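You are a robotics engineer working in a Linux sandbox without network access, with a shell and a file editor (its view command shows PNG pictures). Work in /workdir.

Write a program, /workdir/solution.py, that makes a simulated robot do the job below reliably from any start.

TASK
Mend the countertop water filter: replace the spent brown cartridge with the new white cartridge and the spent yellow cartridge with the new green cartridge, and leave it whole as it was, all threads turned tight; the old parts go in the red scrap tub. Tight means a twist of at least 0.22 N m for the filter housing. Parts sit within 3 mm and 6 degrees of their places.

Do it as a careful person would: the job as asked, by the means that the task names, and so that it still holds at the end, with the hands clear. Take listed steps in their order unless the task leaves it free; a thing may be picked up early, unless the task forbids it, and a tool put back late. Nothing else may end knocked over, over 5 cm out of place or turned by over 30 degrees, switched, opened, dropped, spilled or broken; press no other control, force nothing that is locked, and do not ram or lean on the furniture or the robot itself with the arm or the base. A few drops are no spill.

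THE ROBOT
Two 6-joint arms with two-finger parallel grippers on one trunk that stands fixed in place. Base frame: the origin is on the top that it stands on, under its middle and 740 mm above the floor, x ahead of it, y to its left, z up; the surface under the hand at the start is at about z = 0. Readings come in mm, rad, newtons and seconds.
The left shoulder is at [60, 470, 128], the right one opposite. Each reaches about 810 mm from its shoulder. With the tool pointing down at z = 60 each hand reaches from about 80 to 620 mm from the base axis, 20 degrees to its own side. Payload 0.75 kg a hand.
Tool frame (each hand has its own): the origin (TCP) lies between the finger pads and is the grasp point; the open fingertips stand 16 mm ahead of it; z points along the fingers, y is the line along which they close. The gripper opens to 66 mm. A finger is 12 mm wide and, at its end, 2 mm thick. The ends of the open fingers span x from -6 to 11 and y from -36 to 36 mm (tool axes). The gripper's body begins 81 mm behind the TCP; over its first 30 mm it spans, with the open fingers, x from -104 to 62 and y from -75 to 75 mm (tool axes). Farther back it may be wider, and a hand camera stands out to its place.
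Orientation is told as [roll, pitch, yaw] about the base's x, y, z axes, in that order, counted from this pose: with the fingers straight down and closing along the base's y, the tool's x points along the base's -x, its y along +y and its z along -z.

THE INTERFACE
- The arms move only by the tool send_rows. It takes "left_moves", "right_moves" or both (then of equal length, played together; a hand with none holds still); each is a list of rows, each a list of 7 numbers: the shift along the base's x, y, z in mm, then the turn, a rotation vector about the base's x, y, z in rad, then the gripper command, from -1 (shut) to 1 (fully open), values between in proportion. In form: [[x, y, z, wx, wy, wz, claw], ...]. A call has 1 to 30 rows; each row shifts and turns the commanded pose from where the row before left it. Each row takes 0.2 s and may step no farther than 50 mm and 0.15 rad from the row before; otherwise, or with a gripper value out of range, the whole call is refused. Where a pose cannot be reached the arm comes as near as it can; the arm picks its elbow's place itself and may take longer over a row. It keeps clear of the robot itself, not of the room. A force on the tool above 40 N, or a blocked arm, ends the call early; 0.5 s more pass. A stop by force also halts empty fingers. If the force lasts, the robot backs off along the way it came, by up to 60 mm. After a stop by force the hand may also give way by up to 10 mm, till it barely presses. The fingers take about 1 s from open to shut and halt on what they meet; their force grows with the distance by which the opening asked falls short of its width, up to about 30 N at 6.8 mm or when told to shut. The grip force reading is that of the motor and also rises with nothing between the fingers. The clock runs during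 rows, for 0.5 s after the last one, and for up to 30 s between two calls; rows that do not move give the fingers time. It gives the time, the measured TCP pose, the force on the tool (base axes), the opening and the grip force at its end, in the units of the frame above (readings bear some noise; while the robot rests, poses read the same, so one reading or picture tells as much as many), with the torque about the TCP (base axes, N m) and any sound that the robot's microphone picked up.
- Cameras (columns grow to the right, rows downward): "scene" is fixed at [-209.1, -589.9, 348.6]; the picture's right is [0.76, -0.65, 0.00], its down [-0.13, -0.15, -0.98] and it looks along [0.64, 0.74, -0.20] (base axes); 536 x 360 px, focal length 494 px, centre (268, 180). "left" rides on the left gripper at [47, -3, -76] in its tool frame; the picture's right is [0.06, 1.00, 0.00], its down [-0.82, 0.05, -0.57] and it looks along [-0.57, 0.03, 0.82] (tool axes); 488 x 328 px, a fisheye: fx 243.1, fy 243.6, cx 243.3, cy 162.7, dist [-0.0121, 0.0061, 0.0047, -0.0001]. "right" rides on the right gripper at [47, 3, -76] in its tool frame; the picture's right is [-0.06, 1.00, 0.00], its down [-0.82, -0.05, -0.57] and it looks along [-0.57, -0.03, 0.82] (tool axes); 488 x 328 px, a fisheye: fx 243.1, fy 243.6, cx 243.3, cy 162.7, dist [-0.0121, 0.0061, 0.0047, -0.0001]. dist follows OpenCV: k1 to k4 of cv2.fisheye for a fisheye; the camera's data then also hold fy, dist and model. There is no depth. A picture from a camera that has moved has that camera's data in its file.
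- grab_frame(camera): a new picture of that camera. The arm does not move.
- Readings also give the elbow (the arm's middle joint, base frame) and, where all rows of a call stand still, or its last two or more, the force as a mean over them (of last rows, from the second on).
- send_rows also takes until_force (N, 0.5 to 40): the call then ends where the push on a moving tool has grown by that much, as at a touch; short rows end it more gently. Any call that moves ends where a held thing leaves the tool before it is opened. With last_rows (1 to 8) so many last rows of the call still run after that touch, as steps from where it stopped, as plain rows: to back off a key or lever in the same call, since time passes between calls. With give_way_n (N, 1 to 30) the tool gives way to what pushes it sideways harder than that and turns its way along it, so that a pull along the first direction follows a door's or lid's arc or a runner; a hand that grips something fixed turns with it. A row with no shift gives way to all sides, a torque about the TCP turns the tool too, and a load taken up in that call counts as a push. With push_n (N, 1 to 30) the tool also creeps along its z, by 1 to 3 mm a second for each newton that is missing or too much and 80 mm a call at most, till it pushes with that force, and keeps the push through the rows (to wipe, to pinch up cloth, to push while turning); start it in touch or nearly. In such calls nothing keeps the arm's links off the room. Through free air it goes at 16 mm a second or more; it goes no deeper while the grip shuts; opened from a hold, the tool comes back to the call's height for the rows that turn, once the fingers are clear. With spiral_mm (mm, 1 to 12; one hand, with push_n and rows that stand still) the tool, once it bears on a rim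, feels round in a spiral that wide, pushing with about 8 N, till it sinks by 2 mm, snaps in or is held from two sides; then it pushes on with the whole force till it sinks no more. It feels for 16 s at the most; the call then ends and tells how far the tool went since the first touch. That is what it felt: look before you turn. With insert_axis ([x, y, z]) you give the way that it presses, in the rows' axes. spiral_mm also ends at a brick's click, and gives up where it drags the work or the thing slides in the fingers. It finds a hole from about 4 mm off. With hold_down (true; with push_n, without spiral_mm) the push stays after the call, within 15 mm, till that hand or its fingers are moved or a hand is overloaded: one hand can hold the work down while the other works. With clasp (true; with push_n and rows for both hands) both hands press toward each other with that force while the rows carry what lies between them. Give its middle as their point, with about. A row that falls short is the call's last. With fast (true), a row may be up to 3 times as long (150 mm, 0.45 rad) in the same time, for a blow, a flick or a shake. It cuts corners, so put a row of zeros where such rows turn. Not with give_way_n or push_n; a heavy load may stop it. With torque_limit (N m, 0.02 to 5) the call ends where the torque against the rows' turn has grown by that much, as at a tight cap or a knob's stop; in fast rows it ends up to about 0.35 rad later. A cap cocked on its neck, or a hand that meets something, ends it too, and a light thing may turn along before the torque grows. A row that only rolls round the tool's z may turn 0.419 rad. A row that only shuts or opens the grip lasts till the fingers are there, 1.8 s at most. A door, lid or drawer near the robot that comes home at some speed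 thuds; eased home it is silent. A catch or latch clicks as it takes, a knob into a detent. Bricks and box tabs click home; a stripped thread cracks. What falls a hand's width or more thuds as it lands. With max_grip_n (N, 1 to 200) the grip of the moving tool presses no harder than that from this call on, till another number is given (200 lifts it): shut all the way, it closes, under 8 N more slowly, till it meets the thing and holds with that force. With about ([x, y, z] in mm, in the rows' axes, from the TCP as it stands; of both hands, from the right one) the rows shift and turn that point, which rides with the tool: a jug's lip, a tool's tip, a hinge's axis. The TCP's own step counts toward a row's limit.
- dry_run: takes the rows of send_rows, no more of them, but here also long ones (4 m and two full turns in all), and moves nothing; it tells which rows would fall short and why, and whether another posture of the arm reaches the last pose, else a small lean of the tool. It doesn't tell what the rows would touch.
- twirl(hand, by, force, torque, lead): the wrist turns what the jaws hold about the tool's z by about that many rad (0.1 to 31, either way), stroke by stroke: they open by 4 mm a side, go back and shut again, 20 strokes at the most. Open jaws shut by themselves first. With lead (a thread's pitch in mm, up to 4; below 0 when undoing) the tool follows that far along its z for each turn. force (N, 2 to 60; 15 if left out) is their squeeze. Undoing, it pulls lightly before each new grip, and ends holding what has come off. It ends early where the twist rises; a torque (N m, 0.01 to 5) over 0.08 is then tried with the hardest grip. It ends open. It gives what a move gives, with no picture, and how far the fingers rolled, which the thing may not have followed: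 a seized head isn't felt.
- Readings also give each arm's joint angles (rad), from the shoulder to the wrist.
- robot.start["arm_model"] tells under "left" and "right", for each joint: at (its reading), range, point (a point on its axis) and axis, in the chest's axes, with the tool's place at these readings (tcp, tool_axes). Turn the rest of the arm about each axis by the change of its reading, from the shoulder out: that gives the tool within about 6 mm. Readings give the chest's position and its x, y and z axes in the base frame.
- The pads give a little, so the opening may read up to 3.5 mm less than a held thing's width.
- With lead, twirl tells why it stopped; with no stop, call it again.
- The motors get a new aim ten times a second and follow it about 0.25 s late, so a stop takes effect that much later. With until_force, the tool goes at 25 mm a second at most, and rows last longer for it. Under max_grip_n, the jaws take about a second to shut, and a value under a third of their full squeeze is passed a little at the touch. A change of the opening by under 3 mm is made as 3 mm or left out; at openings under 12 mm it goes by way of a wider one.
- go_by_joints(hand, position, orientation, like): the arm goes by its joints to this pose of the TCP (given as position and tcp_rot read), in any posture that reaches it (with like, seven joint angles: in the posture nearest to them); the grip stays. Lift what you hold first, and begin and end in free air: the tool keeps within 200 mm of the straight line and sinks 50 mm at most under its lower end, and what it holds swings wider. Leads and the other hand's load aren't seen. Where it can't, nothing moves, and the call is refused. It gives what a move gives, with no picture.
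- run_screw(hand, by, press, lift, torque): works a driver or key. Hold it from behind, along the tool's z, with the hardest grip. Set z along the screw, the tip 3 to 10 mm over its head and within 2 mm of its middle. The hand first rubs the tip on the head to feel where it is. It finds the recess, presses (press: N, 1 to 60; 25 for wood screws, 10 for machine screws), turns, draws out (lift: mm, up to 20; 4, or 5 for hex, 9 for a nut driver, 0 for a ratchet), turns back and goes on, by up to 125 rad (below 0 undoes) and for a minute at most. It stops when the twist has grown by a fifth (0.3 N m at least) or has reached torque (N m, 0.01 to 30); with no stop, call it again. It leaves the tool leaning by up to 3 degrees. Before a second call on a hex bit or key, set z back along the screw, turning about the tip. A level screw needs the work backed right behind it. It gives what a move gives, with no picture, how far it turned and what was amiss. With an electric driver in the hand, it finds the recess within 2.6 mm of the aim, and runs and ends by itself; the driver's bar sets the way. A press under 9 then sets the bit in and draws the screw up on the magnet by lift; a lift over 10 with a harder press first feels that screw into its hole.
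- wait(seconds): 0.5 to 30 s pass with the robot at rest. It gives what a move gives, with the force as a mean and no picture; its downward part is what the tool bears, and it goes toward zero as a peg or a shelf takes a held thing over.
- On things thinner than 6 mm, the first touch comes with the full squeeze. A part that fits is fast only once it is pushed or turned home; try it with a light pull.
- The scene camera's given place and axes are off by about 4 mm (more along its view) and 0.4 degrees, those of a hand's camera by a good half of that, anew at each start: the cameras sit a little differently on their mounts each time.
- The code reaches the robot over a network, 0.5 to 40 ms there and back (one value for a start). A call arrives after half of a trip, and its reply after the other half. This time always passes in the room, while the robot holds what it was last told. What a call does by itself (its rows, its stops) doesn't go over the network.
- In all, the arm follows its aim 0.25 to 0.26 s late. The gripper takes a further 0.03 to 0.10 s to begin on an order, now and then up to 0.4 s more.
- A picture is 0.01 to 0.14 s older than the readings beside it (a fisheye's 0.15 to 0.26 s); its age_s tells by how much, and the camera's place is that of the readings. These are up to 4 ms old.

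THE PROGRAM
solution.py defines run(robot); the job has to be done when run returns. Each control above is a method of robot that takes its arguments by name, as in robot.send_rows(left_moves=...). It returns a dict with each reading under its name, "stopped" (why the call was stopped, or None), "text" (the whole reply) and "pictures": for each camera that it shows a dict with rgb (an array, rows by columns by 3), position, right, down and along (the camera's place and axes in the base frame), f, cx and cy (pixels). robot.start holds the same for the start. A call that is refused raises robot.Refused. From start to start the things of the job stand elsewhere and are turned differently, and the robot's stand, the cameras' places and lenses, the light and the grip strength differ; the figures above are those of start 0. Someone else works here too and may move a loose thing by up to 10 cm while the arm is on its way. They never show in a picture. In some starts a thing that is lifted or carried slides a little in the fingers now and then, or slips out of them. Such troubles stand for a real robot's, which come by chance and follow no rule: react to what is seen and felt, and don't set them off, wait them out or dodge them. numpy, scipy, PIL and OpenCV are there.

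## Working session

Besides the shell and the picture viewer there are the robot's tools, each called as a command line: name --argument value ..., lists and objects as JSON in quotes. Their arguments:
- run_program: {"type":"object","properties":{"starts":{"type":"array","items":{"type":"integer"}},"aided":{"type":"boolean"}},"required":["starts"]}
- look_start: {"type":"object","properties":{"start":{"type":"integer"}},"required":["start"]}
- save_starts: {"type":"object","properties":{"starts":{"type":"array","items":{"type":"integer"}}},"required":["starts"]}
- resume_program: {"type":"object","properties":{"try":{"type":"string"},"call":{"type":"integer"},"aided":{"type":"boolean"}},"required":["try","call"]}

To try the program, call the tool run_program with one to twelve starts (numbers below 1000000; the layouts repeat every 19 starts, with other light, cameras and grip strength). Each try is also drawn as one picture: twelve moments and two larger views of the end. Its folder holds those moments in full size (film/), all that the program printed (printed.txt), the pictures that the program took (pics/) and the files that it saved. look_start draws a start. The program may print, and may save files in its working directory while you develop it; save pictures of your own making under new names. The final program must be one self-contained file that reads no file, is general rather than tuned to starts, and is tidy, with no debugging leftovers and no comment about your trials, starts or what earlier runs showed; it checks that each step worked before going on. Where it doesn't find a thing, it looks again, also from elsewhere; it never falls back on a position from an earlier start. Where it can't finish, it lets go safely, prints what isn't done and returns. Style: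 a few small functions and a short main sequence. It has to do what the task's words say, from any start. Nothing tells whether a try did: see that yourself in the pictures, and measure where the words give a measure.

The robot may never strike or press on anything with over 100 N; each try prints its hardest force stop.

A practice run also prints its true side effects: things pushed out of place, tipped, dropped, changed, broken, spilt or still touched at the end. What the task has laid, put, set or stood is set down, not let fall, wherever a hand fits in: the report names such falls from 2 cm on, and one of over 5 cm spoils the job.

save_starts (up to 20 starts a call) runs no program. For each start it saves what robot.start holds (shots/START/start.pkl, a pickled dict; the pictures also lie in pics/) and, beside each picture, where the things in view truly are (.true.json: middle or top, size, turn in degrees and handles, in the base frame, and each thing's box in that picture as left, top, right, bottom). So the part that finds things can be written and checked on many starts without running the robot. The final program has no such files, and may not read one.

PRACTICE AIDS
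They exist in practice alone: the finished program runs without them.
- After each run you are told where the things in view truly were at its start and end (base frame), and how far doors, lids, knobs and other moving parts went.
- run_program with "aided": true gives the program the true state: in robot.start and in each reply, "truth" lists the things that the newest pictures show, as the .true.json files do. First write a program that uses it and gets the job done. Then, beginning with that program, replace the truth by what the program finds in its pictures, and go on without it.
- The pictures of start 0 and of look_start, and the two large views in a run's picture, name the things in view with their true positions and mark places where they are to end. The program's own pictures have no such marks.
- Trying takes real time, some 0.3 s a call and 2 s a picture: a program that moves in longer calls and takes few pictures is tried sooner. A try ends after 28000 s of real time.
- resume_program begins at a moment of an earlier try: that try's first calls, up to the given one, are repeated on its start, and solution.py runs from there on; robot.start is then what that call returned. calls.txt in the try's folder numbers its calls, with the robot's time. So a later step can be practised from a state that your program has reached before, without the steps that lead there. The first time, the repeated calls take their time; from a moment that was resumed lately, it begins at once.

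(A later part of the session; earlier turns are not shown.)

```bash
cd /workdir && cat src/1_head.py src/2_arm.py
```

```text
"""Replace the two spent cartridges of the countertop water filter.

The hand cameras survey the table; the filter's known shape serves to calibrate
both arms.  For each cartridge the nearer arm unscrews and parks the housing, lays
the spent cartridge in the tub, seats the new one and screws the housing tight.
What one arm can't reach is passed to the other by way of the table.
Lengths are in mm, angles in rad, places in the base frame.
"""
import itertools

import cv2
import numpy as np
from scipy.optimize import least_squares
from scipy.spatial.transform import Rotation

UP = np.array([0.0, 0.0, 1.0])
DOWN = np.diag([-1.0, 1.0, -1.0])   # tool axes with the fingers straight down
OPEN = 66.0

# The filter's frame lies on the table under the middle socket, with y toward the inlet.
BASE_HALF_WIDTH, BASE_ENDS, BASE_TOP, BASE_FILLET = 55.1, (-195.6, 135.3), 38.0, 8.0
SOCKETS = {"yellow": -85.0, "black": 0.0, "brown": 85.0}
SPENT, NEW = ("brown", "yellow"), ("white", "green")
LABEL_X, LABEL_HALF = -41.2, (7.1, 18.1)
NECK_TOP, SEAL_TOP, SPOUT_Y = 58.0, 42.0, -165.0
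THREAD_RISE, THREAD_TURN = 9.0, 6 * np.pi
CARTRIDGE, HOUSING = (16.5, 95.0), (27.0, 112.0)   # radius, length
COLLAR = (29.5, -3.0), (25.3, 5.0), (21.5, 14.0)   # radius and height outside, on and inside a housing's white ring
GLASS_SHIFT = 1.9   # a held housing looks that much nearer to the camera than it is
TUB_SIZE, TUB_FLOOR = np.array([160.0, 125.0, 40.0]), 4.0
TABLE_EDGE = -70.0
SEEN = {"white": 0.3, None: 0.51}   # the evidence that a thing of a colour must have, if not 0.4
SNUG, TIGHT = 0.33, 0.55   # N m as read, which includes the wrist's friction
GRIP_DEPTH, STROKE = 15.0, 5.7   # from a thing's top to the TCP; the last joint's range


class Trouble(Exception):
    """A step that can't be done."""


def rot(vector):
    return Rotation.from_rotvec(vector).as_matrix()


def unrot(matrix):
    return Rotation.from_matrix(matrix).as_rotvec()


def norm(vectors):
    return np.linalg.norm(vectors, axis=-1)


def unit(vectors):
    return vectors / (norm(vectors)[..., None] + 1e-9)


def ramp(values, low, high):
    return np.clip((values - low) / (high - low), 0, 1)


def lattice(*axes):
    return np.stack(np.meshgrid(*axes, indexing="ij"), -1).reshape(-1, len(axes))


def level(angles):
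    return np.stack([np.cos(angles), np.sin(angles), np.zeros_like(angles)], -1)


def placed(pose, points):
    """Base-frame places of points given in the frame of a flat pose (x, y, yaw)."""
    return np.asarray(points, float) @ rot(UP * pose[2]).T + [pose[0], pose[1], 0]


def relative(pose, points):
    return (np.asarray(points, float) - [pose[0], pose[1], 0]) @ rot(UP * pose[2])


# ---------------------------------------------------------------- arms

class Arm:
    """One arm: its kinematics, its calibration and moves that allow for joint friction."""

    JOINTS = [0, 1, 3, 4, 5, 6]
    STILL = np.array([1.5, 3.0, 2.5, 2.5, 2.5, 8.0]) * 1e-3   # joint errors not worth a move

    def __init__(self, robot, side):
        self.robot, self.side = robot, side
        start, model = robot.start, robot.start["arm_model"][side]
        chest, origin = np.array(start["chest axes"]).T, np.array(start["chest position"])
        self.q0, self.limits = (np.array(model[key])[self.JOINTS] for key in ("at", "range"))
        self.points = np.array(model["point"])[self.JOINTS] @ chest.T + origin
        self.axes = unit(np.array(model["axis"])[self.JOINTS] @ chest.T)
        self.tool = rot(unrot(chest @ np.array(model["tool_axes"]).T)), chest @ model["tcp"] + origin
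        self.shoulder, self.hand = self.points[1], norm(self.tool[1] - self.points[4])
        self.span = norm(np.diff(self.points[[1, 2, 4]], axis=0)).sum() - 8   # from shoulder to wrist at most
        self.spin = np.sign(self.axes[5] @ self.tool[0][:, 2])   # the last joint's way about the tool's z
        self.calibration = np.zeros(12)   # joint offsets, then the camera's turn and shift on its mount
        self.lag_up = np.array([5.0, -5.0, -3.0, 2.0, 2.0, 6.0]) * 1e-3   # command less angle, by direction
        self.lag_down = np.array([-6.0, -22.0, -18.0, -2.0, -1.0, -6.0]) * 1e-3
        self.opening, self.held = OPEN, None
        self.note(start)
        self.command, self.synced = self.balance, False
        picture = start["pictures"][side]
        R = Rotation.from_euler("xyz", start[side + "_tcp_rot"]).as_matrix() @ DOWN
        camera = rot(unrot(np.array([picture[key] for key in ("right", "down", "along")]).T))
        self.mount = R.T @ camera, R.T @ (np.array(picture["position"]) - start[side + "_position"])

    def note(self, reply):
        self.reply = reply
        self.angles = np.array(reply[self.side + "_joint angles"])[self.JOINTS]
        self.gap, self.torque = reply[self.side + "_finger_gap"], reply[self.side + "_ft_torque"][2]
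        self.stopped = reply["stopped"] or ("out of reach" if "out of reach" in reply["text"] else None)
        if self.stopped:
            self.command, self.synced = self.balance, False

    @property
    def balance(self):
        """The command under which the arm stays where it is and presses on nothing."""
        return self.angles + (self.lag_up + self.lag_down) / 2

    @property
    def q(self):
        """The true joint angles."""
        return self.angles + self.calibration[:6]

    def chain(self, q):
        """Tool axes, TCP, joint axes and joint points for one or many postures."""
        q = np.asarray(q)
        turns = rot((self.axes * (q - self.q0)[..., None]).reshape(-1, 3)).reshape(*q.shape, 3, 3)
        R, shift = np.broadcast_to(np.eye(3), (*q.shape[:-1], 3, 3)), 0.0
        axes, points = [], []
        for j, (axis, point) in enumerate(zip(self.axes, self.points)):
            axes.append(R @ axis)
            points.append(R @ point + shift)
            R = R @ turns[..., j, :, :]
            shift = points[-1] - R @ point
        return R @ self.tool[0], R @ self.tool[1] + shift, np.stack(axes, -2), np.stack(points, -2)

    def pose(self, q=None):
        return self.chain(self.q if q is None else q)[:2]

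    def camera(self, angles, calibration):
        R, p = self.pose(angles + calibration[:6])
        return R @ rot(calibration[6:9]) @ self.mount[0], p + R @ (self.mount[1] + calibration[9:])

    def solve(self, R, p, seed=None):
        """The posture that puts the tool at a pose, or None."""
        wrist = p - R[:, 2] * self.hand - self.shoulder
        if norm(wrist) > self.span:
            return None
        if seed is None:
            was = self.points[4] - self.shoulder
            swing = np.arctan2(np.cross(was, wrist) @ self.axes[0], was[:2] @ wrist[:2])
            q = np.array([self.q0[0] + swing, 0.1, 1.4, 0.0, 1.6, 0.0])
            twist = self.pose(q)[0].T @ R
            q[5] = np.arctan2(twist[1, 0] - twist[0, 1], twist[0, 0] + twist[1, 1]) * self.spin
        else:
            q = np.array(seed)
        for _ in range(30):
            now, tcp, axes, points = self.chain(q)
            jacobian = np.vstack([np.cross(axes, tcp - points).T / 300, axes.T])
            error = np.r_[(p - tcp) / 300, unrot(R @ now.T)]
            if norm(error) < 1e-4:
                if seed is None:
                    q[5] = (q[5] + np.pi) % (2 * np.pi) - np.pi
                reading = q - self.calibration[:6]
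                inside = (reading > self.limits[:, 0] + 0.06) & (reading < self.limits[:, 1] - 0.06)
                return q if inside.all() else None
            step = np.linalg.solve(jacobian.T @ jacobian + 1e-6 * np.eye(6), jacobian.T @ error)
            q += step * min(1, 0.4 / abs(step).max())
        return None

    def reach(self, R, p, seed=None, most=0.3):
        """Like solve, but where the arm is too short the tool leans about its tip."""
        for lean in np.arange(0, most + 0.005, 0.01):
            leaning = rot(lean * unit(np.cross(p - self.shoulder, UP))) @ R
            q = self.solve(leaning, p + (R - leaning) @ self.tip, seed)
            if q is not None or norm(p - R[:, 2] * self.hand - self.shoulder) < self.span:
                return q
        return None

    @property
    def tip(self):
        """The foot of what is held, or else the TCP, in the tool's frame."""
        return self.held.in_hand[0] if self.held else np.zeros(3)

    @property
    def tip_place(self):
        R, p = self.pose()
        return p + R @ self.tip

    def holds(self, thing):
        return abs(self.gap - 2 * thing.radius + 2) < 4

    def sync(self):
        """Make the robot's commanded pose known again; only in free air."""
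        if not self.synced:
            command = self.balance
            R, p = self.pose(command)
            self.note(self.robot.go_by_joints(
                hand=self.side, position=p.tolist(), like=self.reply[self.side + "_joint angles"],
                orientation=Rotation.from_matrix(R @ DOWN.T).as_euler("xyz").tolist()))
            self.command, self.synced = command, True

    def send(self, commands, **options):
        """Play commanded joint angles, one set a row. False if the robot stopped early."""
        R, p = self.pose(np.vstack([self.command, commands]))
        rows = np.c_[np.diff(p, axis=0), unrot(R[1:] @ R[:-1].transpose(0, 2, 1)),
                     np.full(len(commands), 2 * self.opening / OPEN - 1)]
        for first in range(0, len(rows), 30):
            reply = self.robot.send_rows(**{self.side + "_moves": rows[first:first + 30].tolist()}, **options)
            self.command = np.array(commands[:first + 30][-1])
            self.note(reply)
            if self.stopped:
                return False
        return True

    def play(self, commands):
        if not self.send(commands + commands[-1:]):
            raise Trouble(f"the {self.side} arm was stopped: {self.stopped}")

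    def follow(self, postures, learn=True):
        """Pass through postures, one a row, leading each joint by its friction lag."""
        before, reached, lag = self.angles, self.q, self.command - self.angles
        commands = []
        for q in postures:
            moves = abs(q - reached) > self.STILL
            lag = np.where(moves, np.where(q > reached, self.lag_up, self.lag_down), lag)
            reached = np.where(moves, q, reached)
            commands.append(reached - self.calibration[:6] + lag)
        self.play(commands)
        if learn:
            seen, moved = self.command - self.angles, self.angles - before
            rising = lag == self.lag_up
            self.lag_up = np.where(rising & (moved > 0.002), seen, np.maximum(self.lag_up, seen))
            self.lag_down = np.where(~rising & (moved < -0.002), seen, np.minimum(self.lag_down, seen))

    def swing(self, goal, step=28.0):
        """Go to a posture, straight in the joints."""
        R, p = self.pose(np.linspace(self.q, goal, 12))
        turn = norm(unrot(R[1:] @ R[:-1].transpose(0, 2, 1))).max()
        rows = int(11 * max(norm(np.diff(p, axis=0)).max() / step, turn / 0.095) * 1.25) + 1
        self.follow(self.q + np.outer(eased(rows), goal - self.q))

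    def line(self, R, p, step=14.0, learn=True):
        """Go to a pose along a straight line."""
        R0, p0 = self.pose()
        turn, postures = unrot(R @ R0.T), [self.q]
        for part in eased(int(max(norm(p - p0) / step, norm(turn) / 0.07) * 1.25) + 1):
            postures.append(self.reach(rot(turn * part) @ R0, p0 + (p - p0) * part, postures[-1]))
            if postures[-1] is None:
                raise Trouble(f"a place is out of the {self.side} arm's reach")
        self.follow(postures[1:], learn)

    def settle(self, R, p, within=0.8):
        """Creep in free air till the tool's tip is at its place."""
        for _ in range(5):
            now, tcp, axes, points = self.chain(self.q)
            miss = p + R @ self.tip - tcp - now @ self.tip
            tilt = 0 if self.solve(R, p, self.q) is None else norm(unrot(R @ now.T)[:2])
            levers = np.cross(axes, tcp + now @ self.tip - points)[3:5, :2]
            bend = np.linalg.lstsq(levers.T, miss[:2], rcond=0.2)[0]   # the wrist has the least friction
            if abs(miss[2]) > 4 or tilt > 0.016 or norm(miss[:2]) > 3:
                self.line(R, p)
            elif norm(miss[:2]) > within and (abs(bend) > self.STILL[3:5]).any():
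                self.follow([self.q + np.r_[0, 0, 0, bend, 0]])
            else:
                return

    def shift(self, way, step=6.0):
        """Shift the commanded pose, whatever the tool touches."""
        (R, p), commands = self.pose(self.command), [self.command]
        for part in np.linspace(0, 1, int(norm(way) / step) + 2)[1:]:
            commands.append(self.reach(R, p + way * part, commands[-1]))
            if commands[-1] is None:
                raise Trouble(f"a place is out of the {self.side} arm's reach")
        self.play(commands[1:])

    def lower(self, height):
        """Go on down till the tool's tip meets something, expected at a height. Gives how far above that it is."""
        stalls = 0
        while stalls < (1 if self.tip_place[2] < height + 4 else 2) and self.tip_place[2] > height - 30:
            was = self.tip_place[2]
            self.shift(-4 * UP, 2.1)
            stalls = stalls + 1 if was - self.tip_place[2] < 1.2 else 0
        return self.tip_place[2] - height

    def relax(self):
        self.send([self.balance] * 2)

    def roll(self, angle, rise=0.0, step=0.38, **options):
        """Turn the last joint to an angle while the tool rises. False if the robot stopped early."""
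        rows = int(abs(angle - self.command[5]) / step) + 1
        R, p = self.pose(self.command)
        goal = self.solve(R, p + UP * rise, self.command)
        goal = self.command.copy() if goal is None else goal
        goal[5] = angle
        return self.send(np.linspace(self.command, goal, rows + 1)[1:], **options)

    def grip(self, opening, **options):
        self.opening = opening
        self.send([self.command] * 2, **options)

    def look(self):
        self.note(self.robot.wait(seconds=0.5))   # a picture is older than the readings
        return View(self, self.robot.grab_frame(camera=self.side)["pictures"][self.side])


def eased(rows):
    """Parts of the way after each row of a move that starts and ends gently."""
    parts = np.arange(1, rows + 1) / rows
    return parts - 0.25 * np.sin(2 * np.pi * parts) / (2 * np.pi)
```

```bash
cd /workdir && cat src/3_vision.py
```

```text
# ---------------------------------------------------------------- pictures

class View:
    """A hand camera's picture with the posture it was taken from."""

    def __init__(self, arm, picture):
        self.arm, self.lens, self.angles = arm, picture, arm.angles
        self.rgb = np.asarray(picture["rgb"], np.float32)
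        self.maps = {}
        self.aim()
        rows, columns = np.indices(self.rgb.shape[:2])
        self.clear = (np.hypot(columns - picture["cx"], rows - picture["cy"]) < 1.05 * picture["f"]).astype(np.uint8)
        cv2.rectangle(self.clear, (0, 0), (columns.max(), rows.max()), 0, 5)
        finger = np.array([(12, -1, 18), (12, 6, 18), (-7, -1, 18), (20, 44, -35), (22, 60, -74),
                           (-40, 60, -74), (-25, 0, -70)]) + [0, arm.gap / 2, 0]
        outline = np.vstack([np.linspace(a, b, 5) for a, b in itertools.combinations(finger, 2)])
        R, p = arm.pose()
        for side in (-1, 1):
            hull = cv2.convexHull(self.project(outline * [1, side, 1] @ R.T + p).astype(np.int32))
            cv2.fillConvexPoly(self.clear, hull, 0)

    def hide(self, thing):
        outline = self.project(contour(thing, thing.foot[None], thing.axis[None], self.eye, 8)[0][0])
        outline = (outline[:, None] + lattice([-4, 4], [-4, 4])).reshape(-1, 2)
        cv2.fillConvexPoly(self.clear, cv2.convexHull(outline.astype(np.int32)), 0)

    def aim(self):
        self.R, self.eye = self.arm.camera(self.angles, self.arm.calibration)

    def project(self, points, camera=None):
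        R, eye = camera or (self.R, self.eye)
        ray = (points - eye) @ R
        off = np.hypot(ray[..., 0], ray[..., 1]) + 1e-9
        angle = np.minimum(np.arctan2(off, ray[..., 2]), 1.7)
        scale = angle * np.polyval([*self.lens["dist"][::-1], 1], angle ** 2) / off
        return ray[..., :2] * scale[..., None] * [self.lens["f"], self.lens["fy"]] + [self.lens["cx"], self.lens["cy"]]

    def sees(self, pixels):
        return sample(self.clear, pixels) > 0

    def map(self, name, blur=0.0):
        """How much each pixel looks like a colour (0 to 1), or the picture's edge tensor."""
        if (name, blur) not in self.maps:
            if blur:
                image = cv2.GaussianBlur(self.map(name), (0, 0), blur)
            else:
                image = edge_tensor(self.rgb) if name == "edges" else likeness(self.rgb, self.clear, name)
            self.maps[name, blur] = image
        return self.maps[name, blur]


def sample(image, pixels):
    flat = pixels.reshape(-1, 2).astype(np.float32)
    padded = np.pad(flat, ((0, 1024 - len(flat) % 1024), (0, 0))).reshape(-1, 1024, 2)
    values = cv2.remap(image, padded, None, cv2.INTER_LINEAR)
    return values.reshape(-1, *image.shape[2:])[:len(flat)].reshape(pixels.shape[:-1] + image.shape[2:])


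def likeness(rgb, clear, colour):
    logs = np.log(rgb + 12)
    grey = (clear > 0) & (np.ptp(logs, axis=2) < 0.3) & (rgb[..., 1] > 45)
    table = np.median(logs[grey], axis=0) if grey.sum() > 500 else np.full(3, 4.9, np.float32)
    r, g, b = np.moveaxis(logs - table, -1, 0)
    if colour == "glow":
        return np.min([r, g, b], axis=0)
    if colour == "blue":
        return ramp(np.minimum(b - r, 2.5 * (b - g)), 0.12, 0.5)
    if colour == "red":
        return ramp(r - np.maximum(g, b), 0.45, 0.8) * ramp(g - b, 0.45, 0.3)
    if colour == "green":
        return ramp(g - np.maximum(r, b), 0.1, 0.35)
    if colour == "yellow":
        return ramp(g - b, 0.25, 0.55) * ramp(abs(r - g - 0.1), 0.32, 0.2)
    if colour == "brown":
        return ramp(r - g, 0.14, 0.3) * ramp(g - b, 0.1, 0.25) * ramp(g, 0.1, -0.1)
    glare = ramp(rgb.min(2), 238, 252) * ramp(g - cv2.blur(g * clear, (91, 91)), 0.02, 0.08)
    return np.maximum(ramp(6 * (r - b) + 1.2 * g, -0.3, 1.3) * ramp(np.ptp([r, g, b], axis=0), 0.42, 0.3), 0.55 * glare)


def edge_tensor(rgb):
    logs = cv2.GaussianBlur(np.log(rgb + 25), (0, 0), 0.8)
    across, down = (cv2.Sobel(logs, cv2.CV_32F, *order, scale=0.125) for order in ((1, 0), (0, 1)))
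    return np.dstack([(across * across).mean(2), (across * down).mean(2), (down * down).mean(2)])


def table_map(views, colour, height, cells):
    """Over each cell of the table, at a height: 1 if the views show a colour, -1 if not, 0 if it is unseen."""
    points = np.c_[cells, np.full(len(cells), height)]
    total, count = 0.0, 0.01
    for view in views:
        pixels = view.project(points)
        seen = view.sees(pixels) * (view.eye[2] / norm(points - view.eye)) ** 2
        total, count = total + seen * (2 * sample(view.map(colour), pixels) - 1), count + seen
    return total / count


def find_slab(views, colour, height, size, step=4.0):
    """Flat pose (x, y, yaw) of the rectangle of a colour and size, and how well it fits (up to 1)."""
    xs, ys = np.arange(-150, 700, step), np.arange(-550, 550, step)
    shown = table_map(views, colour, height, lattice(xs, ys)).reshape(len(xs), len(ys)).astype(np.float32)
    shown = np.maximum(shown, 0.3 * shown)
    span = np.arange(-int(norm(size) / 2 / step) - 6, int(norm(size) / 2 / step) + 7) * step
    best = (-1.0, None)
    for yaw in np.arange(-np.pi / 2, np.pi / 2, np.pi / 60):
        beyond = (abs(lattice(span, span) @ rot(UP * yaw)[:2, :2]) - np.divide(size, 2)).max(1)
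        kernel = np.where(beyond < 20, ramp(beyond, step / 2, -step / 2) * 2 - 1, 0) / (beyond < 20).sum()
        _, score, _, (j, i) = cv2.minMaxLoc(cv2.filter2D(shown, -1, kernel.reshape(len(span), -1)))
        best = max(best, (score, [xs[i], ys[j], yaw]), key=lambda found: found[0])
    return np.array(best[1]), best[0]


# ---------------------------------------------------------------- seeing the filter

OUTLINE, LABEL, TOP = range(3)


def filter_edges(eye, tops):
    """Edge points of the filter seen from a place in its frame: points, tangents, inward ways, kinds."""
    edges = []
    lengthwise = np.linspace(BASE_ENDS[0] + 12, BASE_ENDS[1] - 12, 60)
    crosswise = np.linspace(12 - BASE_HALF_WIDTH, BASE_HALF_WIDTH - 12, 20)
    for out, offset in zip(level(np.arange(4) * np.pi / 2),
                           (BASE_HALF_WIDTH, BASE_ENDS[1], BASE_HALF_WIDTH, -BASE_ENDS[0])):
        along, long = abs(out[[1, 0, 2]]), abs(out[0]) > 0.5
        middle = out * (offset - BASE_FILLET) + UP * (BASE_FILLET if eye @ out > offset else BASE_TOP - BASE_FILLET)
        sight = (eye - middle) * (1 - along)
        graze = unit(np.cross(along, sight))
        graze = graze * np.sign(graze @ out) + unit(sight) * BASE_FILLET / norm(sight)
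        edges.append((middle + BASE_FILLET * graze + np.outer(lengthwise if long else crosswise, along),
                      along, -graze, OUTLINE))
        reach, half = LABEL_HALF if long else LABEL_HALF[::-1]
        for y in SOCKETS.values():
            spread = np.outer(np.linspace(2.5 - half, half - 2.5, 10 if long else 5), along)
            edges.append(([LABEL_X, y, BASE_TOP + 0.3] + out * reach + spread, along, out, LABEL))
    for y in tops:   # the far half of a cartridge's top, where the housing's lid shows it
        out = level(np.arctan2(y - eye[1], -eye[0]) + np.linspace(-1.8, 1.8, 29))
        points = [0, y, BASE_TOP + CARTRIDGE[1] - 1.7] + 16.3 * out
        shown = norm((points + (eye - points) * 22 / (eye[2] - points[0, 2]))[:, :2] - [0, y]) < 22
        edges.append((points[shown], np.cross(UP, out)[shown], -out[shown], TOP))
    points, along, inward = (np.vstack([np.broadcast_to(e[k], e[0].shape) for e in edges]) for k in range(3))
    return points, along, inward, np.concatenate([np.full(len(e[0]), e[3]) for e in edges])


def behind(points, eye, thing, margin=3.5):
    """Which points a thing hides."""
    sights = points + np.linspace(0, 1, 40)[:, None, None] * (eye - points)
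    return (thing.distance(sights) < margin).any(0)


def match_edges(world, view, reach):
    """Look for the filter's edges within some pixels: model points, pixels found, normals, number sought."""
    pose = world.filter
    model, along, inward, kinds = filter_edges(relative(pose, view.eye), world.sealed())
    pixels, ahead, within = (view.project(placed(pose, model + way / 2)) for way in (0, along, inward))
    normals = unit(ahead - pixels)[:, ::-1] * [1, -1]
    normals *= np.sign(((within - pixels) * normals).sum(1))[:, None]
    sought = view.sees(pixels) & ((kinds == OUTLINE) | (reach < 9))
    for thing in world.screens():
        sought[sought] &= ~behind(placed(pose, model[sought]), view.eye, thing) | (kinds[sought] == TOP)
    model, inward, pixels, normals, kinds = (a[sought] for a in (model, inward, pixels, normals, kinds))
    offsets = np.arange(-reach - 4, reach + 4.1, 0.5)
    lines = pixels[:, None] + offsets[:, None] * normals[:, None]
    blue = view.map("blue") if reach < 9 else cv2.morphologyEx(view.map("blue"), cv2.MORPH_CLOSE, np.ones((19, 19)))
    inside, colours = sample(blue, lines), sample(view.rgb, lines)
    on_top = kinds == TOP
    if on_top.any():
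        spots = (model + 16.3 * inward)[on_top, None] + lattice([-8, 0, 8], [-8, 0, 8], [1.7])
        own = np.median(sample(view.rgb, view.project(placed(pose, spots))), axis=1)[:, None]
        inside[on_top] = ramp(norm(np.log((colours[on_top] + 15) / (own + 15))), 0.48, 0.08)
    steps = (inside[:, 13:-3] + inside[:, 11:-5] - inside[:, 5:-11] - inside[:, 3:-13]) / 2
    index = (steps * (1 - 0.3 * abs(offsets[8:-8]) / reach)).argmax(1) + 8
    for _ in range(2):   # to a fraction of a pixel, by how the two sides' colours mix
        window = np.take_along_axis(colours, (index[:, None] + np.arange(-4, 5))[..., None], 1)
        change = window[:, -2:].mean(1, keepdims=True) - window[:, :2].mean(1, keepdims=True)
        mix = ((window - window[:, :2].mean(1, keepdims=True)) * change).sum(2) / ((change ** 2).sum(2) + 1e-6)
        found = offsets[index] + 4.5 * (0.5 - np.clip(mix, 0, 1).mean(1))
        index = np.clip(np.round(2 * (found - offsets[0])).astype(int), 4, len(offsets) - 5)
    good = (steps.max(1) > 0.36) & view.sees(pixels + (found - 3)[:, None] * normals)
    return model[good], (pixels + found[:, None] * normals)[good], normals[good], len(model)


CALIBRATION_SPREAD = np.r_[np.radians([1.2, 0.8, 0.8, 2.5, 2.5, 3.0, 0.3, 0.3, 0.3]), 2.5, 2.5, 2.5]


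def adjust(world, views, matches, arms, soft):
    """Fit the filter's pose and the given arms' calibration to matched edges; gives the misses in pixels."""
    first = world.filter.copy()
    spread = np.r_[(50.0, 50.0, 0.3) if len(views) > 1 else (8.0, 8.0, 0.006), np.tile(CALIBRATION_SPREAD, len(arms))]

    def misses(x):
        state, parts = dict(zip(arms, (x * spread)[3:].reshape(-1, 12))), []
        for view, (model, pixels, normals, _) in zip(views, matches):
            camera = view.arm.camera(view.angles, state[view.arm]) if arms else None
            parts.append(((view.project(placed(first + (x * spread)[:3], model), camera) - pixels) * normals).sum(1))
        return np.concatenate(parts)

    def cost(x):
        miss = misses(x) / soft
        return np.r_[0.3 * np.sign(miss) * np.sqrt(np.log1p(miss ** 2)), x]

    x = np.concatenate([np.zeros(3)] + [arm.calibration for arm in arms]) / spread
    x = least_squares(cost, x, max_nfev=8, x_scale="jac").x
    world.set_filter(first + (x * spread)[:3])
    for arm, values in zip(arms, (x * spread)[3:].reshape(-1, 12)):
        arm.calibration = values
    for view in views:
        view.aim()
    return misses(x)


def align_filter(world, views, reaches, arms=()):
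    """Refine the filter's pose and the given arms' calibration. True if most of its edges fit."""
    for reach in reaches:
        matches = [match_edges(world, view, reach) for view in views]
        fitting = (abs(adjust(world, views, matches, arms, max(0.6, reach / 4))) < 1.8).sum()
    return fitting >= max(25 if len(views) > 1 else 0, 0.65 * sum(match[3] for match in matches))


def find_filter(world, views, arms=()):
    """Find the filter anywhere in the views; with arms, calibrate them on it."""
    middle = np.mean(BASE_ENDS)
    slab, _ = find_slab(views, "blue", BASE_TOP, (2 * BASE_HALF_WIDTH, np.ptp(BASE_ENDS)))
    world.set_filter(np.r_[placed(slab, [0, -middle, 0])[:2], slab[2]])
    align_filter(world, views, (24, 16, 10), arms)
    turned = np.r_[placed(world.filter, [0, 2 * middle, 0])[:2], world.filter[2] + np.pi]
    label = [LABEL_X, SOCKETS["yellow"], 0] + lattice([-5, 0, 5], [-12, 0, 12], [0])
    world.set_filter(max(world.filter, turned, key=lambda pose: (
        table_map(views, "green", BASE_TOP, placed(pose, label)[:, :2]).clip(0).mean() + 0.1 * np.cos(pose[2]))))
    return align_filter(world, views, (8, 5, 3), arms)


def calibrate(world, views):
    """Calibrate each arm on the filter by itself, then bring the two to agree."""
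    matches = []
    for arm in world.arms:
        own = [view for view in views if view.arm is arm]
        find_filter(world, own, [arm])
        matches += [match_edges(world, view, 3) for view in own]
    adjust(world, views, matches, world.arms, 30.0)
    return align_filter(world, views, (8, 5, 3), world.arms)


# ---------------------------------------------------------------- seeing cartridges and housings

class Thing:
    """A cylinder with the middle of its foot at `foot` and its axis toward its top."""

    def __init__(self, name, size, foot=None, axis=UP, colour=None):
        self.name, (self.radius, self.length), self.colour = name, size, colour
        self.foot, self.axis = foot, axis
        self.seen = SEEN.get(colour, 0.4)
        self.lost = foot is None   # whether it has to be sought before it is taken
        self.misses = 0            # searches since it was last seen from close by
        self.socket = None         # the socket that it sits in or on
        self.rise = 0.0            # about how far a housing is up its thread
        self.in_hand = None        # foot and axis in the tool's frame while it is held

    @property
    def lying(self):
        return self.axis[2] < 0.7

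    @property
    def grip_angle(self):
        return np.arctan2(self.in_hand[1][0], -self.in_hand[1][2])

    def turn_over(self):
        self.foot, self.axis = self.at(1), -self.axis

    def at(self, part):
        return self.foot + self.axis * self.length * part

    def distance(self, points):
        along = (points - self.foot) @ self.axis
        radial = norm(points - self.foot - along[..., None] * self.axis) - self.radius
        return box_distance(np.stack([radial, abs(along - self.length / 2) - self.length / 2], -1))


def box_distance(beyond):
    return norm(np.maximum(beyond, 0)) + np.minimum(beyond.max(-1), 0)


def radial_ways(feet, axes, eye, angles):
    """For many poses, the ways out from the axis at some angles from the side that faces the eye."""
    near = unit(np.cross(axes, np.cross(eye - feet, axes)))[:, None]
    return np.cos(angles)[..., None] * near + np.sin(angles)[..., None] * np.cross(axes[:, None], near)


def contour(thing, feet, axes, eye, count):
    """Points on the outline of a thing at many poses, and its tangents, in six runs of `count` points."""
    height = ((eye - feet) * axes).sum(-1, keepdims=True)
    graze = np.arccos(np.minimum(thing.radius / (norm(np.cross(eye - feet, axes))[:, None] + 1e-9), 1))
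    spread = np.linspace(-1, 1, 2 * count)
    rims = [np.where(faces, np.pi + (np.pi - graze) * spread, graze * spread)
            for faces in (height < 0, height > thing.length)]
    out = radial_ways(feet, axes, eye, np.hstack([*rims, graze * np.ones(count), -graze * np.ones(count)]))
    sides = np.linspace(8, thing.length - 8, count)
    heights = np.r_[np.full(2 * count, 1.2), np.full(2 * count, thing.length - 1.5), sides, sides]
    heights = np.where((graze > 0) | (np.arange(6 * count) < 4 * count), heights, 8)   # end on, it shows no sides
    along = np.where((np.arange(6 * count) < 4 * count)[:, None], np.cross(axes[:, None], out), axes[:, None])
    return feet[:, None] + heights[..., None] * axes[:, None] + (thing.radius - 0.2) * out, along


def squash(values, half):
    return values / (abs(values) + half)


def collar_evidence(view, feet, axes, blur):
    """How much a white ring stands out where a housing's mouth would be (-1 to 1)."""
    out = radial_ways(feet, axes, view.eye, np.linspace(-1.1, 1.1, 9))
    pixels = [view.project(feet[:, None] + radius * out + height * axes[:, None]) for radius, height in COLLAR]
    outer, ring, inner = (sample(view.map("glow", 0.5 * blur), one) for one in pixels)
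    return ((squash(ring - inner, 0.15) + 0.6 * squash(ring - outer, 0.15)) / 1.6 * view.sees(pixels[1])).mean(1)


def foreign_share(view, thing, feet, axes):
    """How much of a cartridge's lower side would have a colour that it can't have."""
    out = radial_ways(feet, axes, view.eye, np.linspace(-0.9, 0.9, 5))
    pixels = view.project(np.hstack([(feet + axes * height)[:, None] + thing.radius * out for height in (9, 16, 24, 33)]))
    if thing.colour == "white":
        foreign = np.maximum(sample(view.map("blue"), pixels), ramp(sample(view.map("glow"), pixels), -1.1, -1.5))
    else:
        foreign = ramp(sample(view.map(thing.colour), pixels), 0.3, 0)
    return 0.7 * (foreign * view.sees(pixels)).mean(1)


def edge_strength(view, points, along, blur):
    """The pixels of points on a curve, its tangents there, and how plain an edge runs along it."""
    pixels = view.project(points)
    tangents = unit(view.project(points + along) - pixels)
    tensor, tx, ty = sample(view.map("edges", blur), pixels), tangents[..., 0], tangents[..., 1]
    lengthwise = tensor[..., 0] * tx * tx + 2 * tensor[..., 1] * tx * ty + tensor[..., 2] * ty * ty
    crosswise = tensor[..., 0] + tensor[..., 2] - lengthwise
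    return pixels, tangents, np.maximum(np.sqrt(abs(crosswise)) - 1.5 * np.sqrt(abs(lengthwise)), 0)


def evidence(view, thing, feet, axes, blur, count):
    """How well a view shows a thing at each of many poses (up to 1), and how much of its outline is in sight."""
    pixels, tangents, strength = edge_strength(view, *contour(thing, feet, axes, view.eye, count), blur)
    score = squash(strength, 0.015)
    if thing.colour:
        outward = tangents[..., ::-1] * [1, -1]
        middle = view.project(feet + axes * thing.length / 2)[:, None]
        outward *= np.sign(((pixels - middle) * outward).sum(-1, keepdims=True)) * (1 + 1.5 * blur)
        inner, outer = (sample(view.map(thing.colour, blur), pixels + way) for way in (-outward, outward))
        if thing.in_hand is None:
            score = 0.5 * score * (0.3 + 0.7 * ramp(inner, 0, 0.5)) + 0.5 * squash(inner - outer, 0.15)
        else:   # the hand's shade changes its colour
            score = 0.7 * score + 0.3 * squash(np.maximum(inner - outer, 0), 0.15)
            score -= foreign_share(view, thing, feet, axes)[:, None]
    else:
        score = 0.7 * score + 0.4 * collar_evidence(view, feet, axes, blur)[:, None]
    seen, runs = view.sees(pixels), norm(np.diff(pixels.reshape(len(feet), 6, count, 2), axis=2)).sum(2)
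    weights = seen * np.repeat(ramp(runs, 0, 12), count, 1)
    return (score * weights).sum(1) / np.maximum(weights.sum(1), 1.2 * count), seen.mean(1)


def rate(views, thing, feet, axes, blur=0.5, count=10):
    """The views' evidence for each pose, weighted by how well they can see it."""
    total, weights = 0.0, 0.02
    for view in views:
        score, seen = evidence(view, thing, feet, axes, blur, count)
        weight = seen ** 2 * (300 / norm(feet - view.eye)) ** 2
        total, weights = total + weight * score, weights + weight
    return total / weights


def climb(views, thing, shape, start, spread, stiffness=0.0):
    """Narrow a cloud of pose parameters, which shape() turns into feet and axes, down to: score, foot, axis."""
    random, best, scatter = np.random.default_rng(0), np.array(start, float), np.diag(np.square(spread))
    for blur in (2.5, 2.0, 1.5, 1.0, 0.7, 0.5, 0.5):
        trials = random.multivariate_normal(best, scatter, 20 * len(best) ** 2)
        scores = rate(views, thing, *shape(trials), blur) - stiffness * (((trials - start) / spread) ** 2).sum(1)
        elite = trials[np.argsort(-scores)[:len(trials) // 8]]
        best, scatter = elite.mean(0), 1.5 * np.cov(elite.T) + np.diag(np.square(spread)) / 900
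    feet, axes = shape(best[None])
    return rate(views, thing, feet, axes)[0], feet[0], axes[0]


def peaks(places, scores, count, apart=25.0):
    """Indices of the best scores at places that lie apart."""
    scores, found = scores.copy(), []
    while len(found) < count and scores.max(initial=0) > 0:
        found.append(scores.argmax())
        scores[norm(places - places[found[-1]]) < apart] = 0
    return found


def find_thing(world, views, thing, middle, radius, lying):
    """Best pose of a thing that stands or lies near a place: score, foot, axis."""
    def shape(x):
        axes = level(x[:, 2]) if lying else np.tile(UP, (len(x), 1))
        ground = np.c_[x[:, :2], world.floor(x[:, :2])]
        return ground + lying * (UP * thing.radius - axes * thing.length / 2), axes

    step = 7.0 if lying or radius > 40 else 3.0
    span = np.arange(-(radius // step), radius // step + 1) * step
    trials = lattice(span, span) + middle[:2]
    room = world.vacant(np.c_[trials, world.floor(trials) + thing.radius], thing)
    trials = trials[(room > thing.radius - 10) & (trials[:, 0] > TABLE_EDGE)]
    if lying:
        headings = np.arange(0, np.pi if thing.colour else 2 * np.pi, np.pi / 14)
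        trials = np.c_[np.repeat(trials, len(headings), 0), np.tile(headings, len(trials))]
    found = [(0.0, thing.foot, thing.axis)]
    if len(trials):
        scores = np.concatenate([rate(views, thing, *shape(part), 2.5, 4)
                                 for part in np.array_split(trials, len(trials) // 5000 + 1)])
        found += [climb(views, thing, shape, trials[index], (3.0, 3.0, 0.1)[:2 + lying])
                  for index in peaks(trials[:, :2], scores, 5)]
    return max(found, key=lambda one: one[0])


def upside_down(views, thing):
    """Whether the views show that a cartridge's ends are mixed up: only its foot has a bore."""
    rings = np.array([2, 11.5])[:, None, None] * level(np.arange(8) * np.pi / 4) @ frame(thing.axis).T
    total = 0.0
    for view, (part, sign) in itertools.product(views, ((1, 1), (0, -1))):
        facing, pixels = sign * unit(view.eye - thing.at(part)) @ thing.axis, view.project(thing.at(part) + rings)
        if facing > 0.45 and view.sees(pixels).all():
            middle, rim = np.log(sample(view.rgb, pixels).mean((1, 2)) + 12)
            total += sign * facing * (rim - middle - 0.2)
    return total > 0


def rate_in_socket(world, views, thing, key):
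    """How well the views show a thing standing in a socket."""
    play = 1.0 if thing.colour else THREAD_RISE / 2
    foot = world.seat(key, thing) + UP * (play - 1)
    return climb(views, thing, lambda x: (foot + x, np.tile(UP, (len(x), 1))), np.zeros(3), (1.5, 1.5, play), 0.01)[0] - 0.07 * (not thing.colour)


def lid_slide(view, thing, shape, depth):
    """How far a held housing, whose top should lie at a depth in the grip, has slid: its lid's far rim shows it."""
    trials = lattice(np.arange(-5, 5.1, 0.5), [-1, 0, 1], np.arange(-14, 27, 0.5) - depth, [0])
    feet, axes = shape(trials)
    out = radial_ways(feet, axes, view.eye, np.pi + np.linspace(-1.3, 1.3, 25))
    rims = (feet + axes * (thing.length - 3))[:, None] + (thing.radius - 0.4) * out
    pixels, _, strength = edge_strength(view, rims, np.cross(axes[:, None], out), 0.5)
    scores = (squash(strength, 0.008) * view.sees(pixels)).mean(1)
    return trials[np.argmax(scores - 0.003 * trials[:, 0] ** 2 - np.interp(trials[:, 2], [-20, 0, 8], [0.11, 0, 0.02])), 2]


def measure_hold(view, thing):
    """Refine how a held thing sits between the fingers; it may have slid or pivoted."""
    R, p = view.arm.pose()
    foot, axis = thing.in_hand[0] * [1, 0, 1], thing.in_hand[1]
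    pivot = foot - axis * (foot @ axis)

    def shape(x):
        axes = rot(np.outer(x[:, 3], [0, 1, 0])) @ axis
        feet = pivot + np.outer(x[:, 0], np.cross([0, 1, 0], axis)) + np.outer(x[:, 1], [0, 1, 0])
        return (feet + axes * (foot @ axis + x[:, 2:3])) @ R.T + p, axes @ R.T

    if thing.colour or axis[2] > -0.9:
        slides, play = (0, -11, -22), 6.0
    else:
        slides, play = (lid_slide(view, thing, shape, foot @ axis + thing.length),), 1.5
    starts = [(slides[0], turn) for turn in (-0.2, -0.1, 0.1, 0.2)] + [(slide, 0) for slide in slides]
    near = climb([view], thing, shape, [0, 0, slides[0], 0], (1.0, 0.8, min(play, 2.0), 0.012), 0.008)
    far = max((climb([view], thing, shape, [0, 0, *start], (2.0, 0.8, play, 0.05), 0.008) for start in starts),
              key=lambda one: one[0])
    score, thing.foot, thing.axis = far if far[0] > near[0] + 0.06 else near
    thing.in_hand = (thing.foot - p) @ R, thing.axis @ R
    return score
```

```bash
cd /workdir && cat src/4_world.py src/5_moves.py src/6_looks.py
```

```text
# ---------------------------------------------------------------- what stands where

class World:
    """The arms and all that is known about the things on the table."""

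    def __init__(self, robot):
        self.arms = [Arm(robot, side) for side in ("left", "right")]
        self.mishaps = Trouble, robot.Refused
        self.filter = self.tub = self.back = None
        self.housings = {key: Thing(f"housing of the {key} cartridge", HOUSING) for key in SOCKETS}
        self.cartridges = {key: Thing(f"{key} cartridge", CARTRIDGE, colour=key)
                           for key in (*SOCKETS, *NEW)}
        for key in SOCKETS:
            for thing in (self.housings[key], self.cartridges[key]):
                thing.socket, thing.lost = key, False
        self.mast = Thing("mast", (20, 520), UP * 100, unit(np.array([-0.38, 0, 1])))
        self.fixtures = [self.mast, Thing("mast foot", (49, 48), np.zeros(3)), Thing("mast joint", (38, 110), np.zeros(3))]
        self.fixtures += [Thing("arm foot", (110, 130), arm.shoulder * [1, 1, 0]) for arm in self.arms]

    def other(self, arm):
        return self.arms[arm is self.arms[0]]

    def nearest(self, place):
        return min(self.arms, key=lambda arm: norm(arm.shoulder[:2] - place[:2]))

    def things(self):
        return [t for t in (*self.housings.values(), *self.cartridges.values()) if t.foot is not None]

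    def seat(self, key, thing):
        """Where a thing's foot lies when it is home in a socket."""
        return placed(self.filter, [0, SOCKETS[key], BASE_TOP if thing.colour else SEAL_TOP])

    def set_filter(self, pose):
        self.filter = pose
        for thing in (*self.housings.values(), *self.cartridges.values()):
            if thing.socket and thing.in_hand is None:
                thing.foot, thing.axis = self.seat(thing.socket, thing) + UP * thing.rise, UP

    def filled(self, key):
        return any(one.socket == key for one in self.cartridges.values())

    def sealed(self):
        """Places along the filter of the cartridges that still stand as they were made."""
        return [y for key, y in SOCKETS.items() if self.cartridges[key].socket and self.housings[key].socket
                and self.housings[key].in_hand is None]

    def screens(self):
        return [t for t in self.things() if t.in_hand is None and not (t.colour and t.socket
                                                                       and self.housings[t.socket].socket)]

    def in_tub(self, places):
        local = relative(self.tub, np.c_[places, np.zeros(len(places))])
        return (abs(local[:, :2]) < TUB_SIZE[:2] / 2).all(1)

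    def floor(self, places):
        """The height of what a thing would rest on."""
        local = relative(self.filter, np.c_[places, np.zeros(len(places))])[:, :2] - [0, np.mean(BASE_ENDS)]
        on_base = (abs(local) < [BASE_HALF_WIDTH - 5, np.ptp(BASE_ENDS) / 2 - 5]).all(1)
        return np.maximum(self.in_tub(places) * TUB_FLOOR, on_base * BASE_TOP)

    def vacant(self, points, *ignored):
        """How far points are from all that stands on the table."""
        others = [t for t in self.things() + self.fixtures if t not in ignored and t.in_hand is None and not t.lost]
        distances = [thing.distance(points) for thing in others]
        local = relative(self.filter, points)
        for middle, half in (([0, np.mean(BASE_ENDS), 19], [55, np.ptp(BASE_ENDS) / 2, 19]), ([0, 144, 19], [7, 10, 7]),
                             ([0, SPOUT_Y, 110], [7, 7, 70]), ([0, SPOUT_Y - 40, 180], [8, 42, 29]),
                             ([140, SPOUT_Y - 5, 13], [45, 150, 14])):   # base, inlet, spout, seal board
            distances.append(box_distance(abs(local - middle) - half))
        if "tub" not in ignored:
            local = relative(self.tub, points)
            wall = abs((abs(local[..., :2]) - TUB_SIZE[:2] / 2 + 2).max(-1)) - 2
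            distances.append(box_distance(np.stack([wall, local[..., 2] - TUB_SIZE[2]], -1)))
        leaflet = self.back + 0.4 * points[..., 2] - points[..., 0]   # it leans back behind the work
        distances.append(box_distance(np.stack([leaflet, points[..., 2] - 270], -1)))
        return np.min(distances, axis=0)


# ---------------------------------------------------------------- planning moves

def outline(arm, opening):
    """Points on the hand and on what it holds, in the tool's frame."""
    back, wide, out, side = lattice(np.linspace(0, 1, 8), [0, 1], [0, 1], [-1, 1]).T
    fingers = np.c_[np.where(wide, 11 + 10 * back, -6 - 18 * back), side * (opening / 2 + 1 + 41 * back * out),
                    15 - 96 * back]
    body = lattice(np.linspace(-104, 62, 7), np.linspace(-75, 75, 7), [-81, -111])
    camera = lattice([45, 72], [-22, 0, 22], [-62, -90])
    wrist = (45 * level(np.arange(8) * np.pi / 4) - UP * np.array([150, 200])[:, None, None]).reshape(-1, 3)
    points = [fingers, body, camera, wrist]
    if arm.held:
        foot, axis = arm.held.in_hand
        ring = arm.held.radius * level(np.arange(8) * np.pi / 4) @ frame(axis).T
        points += [foot + ring + axis * along for along in np.linspace(0, arm.held.length, 5)]
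    return np.vstack(points)


def clearance(world, arm, postures, *ignored, opening=None):
    """How far the arm and its load stay from everything, for each posture."""
    R, p, _, joints = arm.chain(np.array(postures))
    points = outline(arm, opening or arm.gap) @ R.transpose(0, 2, 1) + p[:, None]
    forearm = np.linspace(joints[:, 2], joints[:, 4], 12, axis=1)
    rooms = world.vacant(points, *ignored), world.vacant(forearm) - 40, world.mast.distance(forearm) - 65
    return np.hstack(rooms).min(1)


def hand_height(arm, R):
    """How far the lowest point of the hand or its load lies under the TCP."""
    return -(outline(arm, arm.gap) @ R[2]).min()


def frame(axis, side=np.array([0.0, 1.0, 0.0])):
    """Axes with z along an axis and y nearest to a side."""
    across = unit(np.cross(side, axis))
    return np.stack([across, np.cross(axis, across), axis], 1)


def tool_poses(foot, axis, hold, lean=0.0):
    """The tool's poses from above that put a thing, held in a given way, at a pose."""
    upright = axis[2] > 0.9
    own = frame(axis) if upright else frame(axis, unit(np.cross(UP, axis)))
    turns = np.linspace(0, 2 * np.pi, 24 if upright else 2, endpoint=False) + lean
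    return [(R, foot - R @ hold[0]) for R in own @ rot(np.outer(turns, UP)) @ frame(hold[1]).T if R[2, 2] < -0.45]


def choose(world, arm, poses, way, *ignored, opening=None, costs=0.0):
    """The index of the roomiest of some tool poses, and its room; way(R) leads from each into free air."""
    rooms, scores = np.full((2, len(poses)), -np.inf)
    body = outline(arm, OPEN)
    body = body[body[:, 2] < -40]
    for index, (R, p) in enumerate(poses):
        q = arm.solve(R, p)
        near = None if q is None else arm.reach(R, p + way(R), q, 0.12)
        if near is not None and abs(q[5]) < 2.85 and min(q[4], near[4]) > 0.35:   # a straight wrist is singular
            low = body @ R[2] + p[2]
            rooms[index] = min(low.min(), *clearance(world, arm, np.linspace(q, near, 4), *ignored, opening=opening))
            facing = -R[:, 0] @ level(world.filter[2])   # from the labels' side the camera sees the most
            scores[index] = min(rooms[index], 12) + 0.1 * min(rooms[index], 50) + 3 * facing - 2 * abs(q[3])
    best = np.argmax(scores - costs) if poses else None
    return best, rooms[best] if poses else -np.inf


def path_margin(world, arm, path):
    """By how much a path beats the room that it should have; on the way up and down, its ends' room will do."""
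    up, across, down = (clearance(world, arm, np.linspace(a, b, count)) for a, b, count in zip(path, path[1:], (6, 25, 6)))
    return min(up.min() - min(up[0] - 2, 20), across.min() - 20, down.min() - min(down[-1] - 2, 20))


def travel(world, arm, R, p):
    """Bring the tool to a pose: up, across and down, clear of everything."""
    arm.sync()
    ends, best = [(arm.pose(), arm.q), ((R, p), arm.reach(R, p))], (-np.inf, None)
    if ends[1][1] is None:
        raise Trouble(f"a place is out of the {arm.side} arm's reach")
    for height, pull in sorted(lattice([45, 85, 130, 175, 225, 280][0 if arm.held else 2:], [0, 50, 110]).tolist(), key=sum):
        vias = []
        for (axes, place), q in ends:
            rise = max(0, height + hand_height(arm, axes) - place[2])
            vias.append(arm.reach(axes, place + UP * rise + unit((arm.shoulder - place) * [1, 1, 0]) * pull, q))
        if all(via is not None for via in vias):
            path = [arm.q, *vias, ends[1][1]]
            best = max(best, (path_margin(world, arm, path), path), key=lambda found: found[0])
            if best[0] >= 0:
                break
    if best[0] < -15:
        raise Trouble(f"the {arm.side} arm has no clear way")
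    for straight, q in zip((True, False, True), best[1][1:]):
        if abs(q - arm.q).max() > 0.03:
            arm.line(*arm.pose(q)) if straight else arm.swing(q)


def rest(world, arm):
    """Take an arm out of the way."""
    place = arm.shoulder * [1, 0.9, 0] + [200, 0, 290]
    if norm(arm.pose()[1] - place) > 40:
        travel(world, arm, DOWN, place)


def free_spots(world, thing, near, *arms):
    """Good places on the table to stand a thing, within reach of some arms, the best first."""
    spots = lattice(np.arange(10, 400, 12.0), np.arange(-360, 361, 12.0), [0.0])
    room = np.min([world.vacant(spots + UP * z, thing) for z in (20, 100)], axis=0) - thing.radius
    score = np.minimum(room, 70) - 0.08 * norm(spots - near)
    for arm in arms:
        out = norm((spots - arm.shoulder)[:, :2])
        score -= 0.5 * np.maximum(out - 520, 0) + np.maximum(260 - out, 0)
    usable = (room > 20) & ~world.in_tub(spots[:, :2])
    return [spots[index] for index in peaks(spots, (score + 1000) * usable, 16, 30.0)]


# ---------------------------------------------------------------- looking

def look(arm):
    """A picture from where the hand is; it also tells how a held thing sits."""
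    view = arm.look()
    if arm.held:
        if not arm.holds(arm.held):
            raise Trouble(f"the {arm.held.name} has left the {arm.side} hand")
        measure_hold(view, arm.held)
        view.hide(arm.held)
    return view


def look_round(arm, count):
    """Pictures all round the hand, by turning its last joint."""
    views = []
    for angle in np.linspace(-1, 1, count) * np.pi * (count - 1) / count * (1 if arm.q[5] < 0 else -1):
        arm.roll(angle)
        views.append(look(arm))
    return views


def lookout(arm):
    return np.array([200, 0.4 * arm.shoulder[1], 330 if arm.held else 300])


def search(world, place, name, find):
    """Look from over a place, then from both lookouts, till find(views, radius) succeeds."""
    if place is not None:
        arm = world.nearest(place)
        rest(world, world.other(arm))
        away = (place - arm.shoulder) * [1, 1, 0]
        over = arm.shoulder * [1, 1, 0] + unit(away) * np.clip(norm(away) - 40, 250, 490) + UP * 250
        travel(world, arm, DOWN, over + UP * (30 if arm.held else 0))
        if find(look_round(arm, 6), 170):
            return
    views = []
    for arm in world.arms:
        rest(world, world.other(arm))
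        travel(world, arm, DOWN, lookout(arm))
        views += look_round(arm, 6)
    if not find(views, 450):
        raise Trouble(f"the {name} isn't in sight")


def find_tub(world, views):
    tub, score = find_slab(views, "red", TUB_SIZE[2] - 3, TUB_SIZE[:2])
    if score > 0.3:
        corners = placed(tub, lattice([-0.5, 0.5], [-0.5, 0.5], [0]) * TUB_SIZE)
        world.tub, world.back = tub, max(world.back or 0, world.filter[0] + 130, corners[:, 0].max() + 10)
    return score > 0.3


def find_loose(world, views, thing, radius):
    """Look for a thing that stands or lies near its last place, or has dropped into a socket. True if it is seen."""
    middle, was = np.array([200.0, 0, 0]) if radius > 400 else thing.at(0.5), world.filter
    if not thing.colour and not (align_filter(world, views, (8, 5, 3)) or find_filter(world, views)):
        world.set_filter(was)
    found = [(*find_thing(world, views, thing, middle, radius, False), None)]
    for key, housing in world.housings.items():
        if thing is housing or thing.colour and housing.socket is None and not world.filled(key):
            found.append((rate_in_socket(world, views, thing, key), world.seat(key, thing), UP, key))
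    if max(one[0] for one in found) < thing.seen + 0.2:
        found.append((*find_thing(world, views, thing, middle, radius, True), None))
    score, *state = max(found, key=lambda one: one[0])
    thing.misses += 1
    if score > max(0.3, thing.seen + 0.04 - 0.04 * thing.misses):
        (thing.foot, thing.axis, thing.socket), thing.lost = state, False
        thing.rise = THREAD_RISE / 2 if thing.socket and not thing.colour else 0.0
        if thing.colour and thing.lying and upside_down(views, thing):
            thing.turn_over()
        world.back = max(world.back, thing.foot[0] + 40)
    elif score > 0.2 and radius > 400:   # worth a closer look
        thing.foot, thing.axis = state[:2]
    return not thing.lost


def overview(world):
    """Look round from both lookouts, further places if need be, till the filter and the tub are found."""
    for offset in ([0, 0, 0], [80, 0, 0], [-60, 0, 40]):
        views = []
        for arm in world.arms:
            arm.calibration[:] = 0
            arm.sync()
            arm.line(arm.pose()[0], arm.pose()[1] * [1, 1, 0] + UP * 290)
            arm.swing(arm.reach(DOWN, lookout(arm) + offset))
        for arm in world.arms:
            views += look_round(arm, 6)
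        if calibrate(world, views) and find_tub(world, views):
            return views
    raise Trouble("the filter and the tub aren't both in sight")


def survey(world):
    """Calibrate both arms and find everything on the table."""
    views, close = overview(world), []
    for arm, key in zip(world.arms[::-1], ("yellow", "brown")):
        rest(world, world.other(arm))
        travel(world, arm, DOWN, placed(world.filter, [-10, SOCKETS[key], 235]))
        close += look_round(arm, 4)
        align_filter(world, views + close, (12, 8, 5, 3), world.arms)
    find_tub(world, views)
    for key in NEW:
        find_loose(world, views, world.cartridges[key], 450)


def locate(world):
    """Seek all things whose places aren't known."""
    for thing in (*world.housings.values(), *world.cartridges.values()):
        if thing.lost:
            search(world, None if thing.foot is None else thing.at(0.5), thing.name,
                   lambda views, radius: find_loose(world, views, thing, radius))


def track(world, arm, thing):
    """Refine a loose thing's pose by a picture from close by."""
    views, lying = [look(arm)], thing.lying
    score, foot, axis = find_thing(world, views, thing, thing.at(0.5), 20, lying)
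    if score < thing.seen or score < 0.6 and find_thing(world, views, thing, foot, 120, lying)[0] > score + 0.12:
        thing.lost = True
        raise Trouble(f"the {thing.name} isn't where it was")
    was, thing.foot, thing.axis, thing.misses = thing.axis, foot, axis, 0
    if thing.colour and axis @ was < 0:
        thing.turn_over()
    if thing.colour in NEW and lying and upside_down(views, thing):
        thing.turn_over()


def track_filter(world, arm):
    """Refine the filter's pose by a picture from close by, which is returned."""
    was, view = world.filter, look(arm)
    if not align_filter(world, [view], (8, 5, 3)):
        world.set_filter(was)
        search(world, placed(was, [0, 0, 0]), "filter", lambda views, _: find_filter(world, views))
        raise Trouble("the filter isn't where it was")
    return view


def check_tub(world, arm):
    cells = placed(world.tub, lattice(np.linspace(-0.4, 0.4, 13), np.linspace(-0.38, 0.38, 9), [0]) * TUB_SIZE)
    views = [look(arm)]
    red, brown, yellow = (table_map(views, colour, 20, cells[:, :2]) for colour in ("red", "brown", "yellow"))
    if (np.max([red, brown, yellow], axis=0) < -0.6).sum() > 3 + 0.25 * (red > 0).sum():
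        search(world, placed(world.tub, [0, 0, 0]), "tub", lambda views, _: find_tub(world, views))
        raise Trouble("the tub isn't where it was")
```

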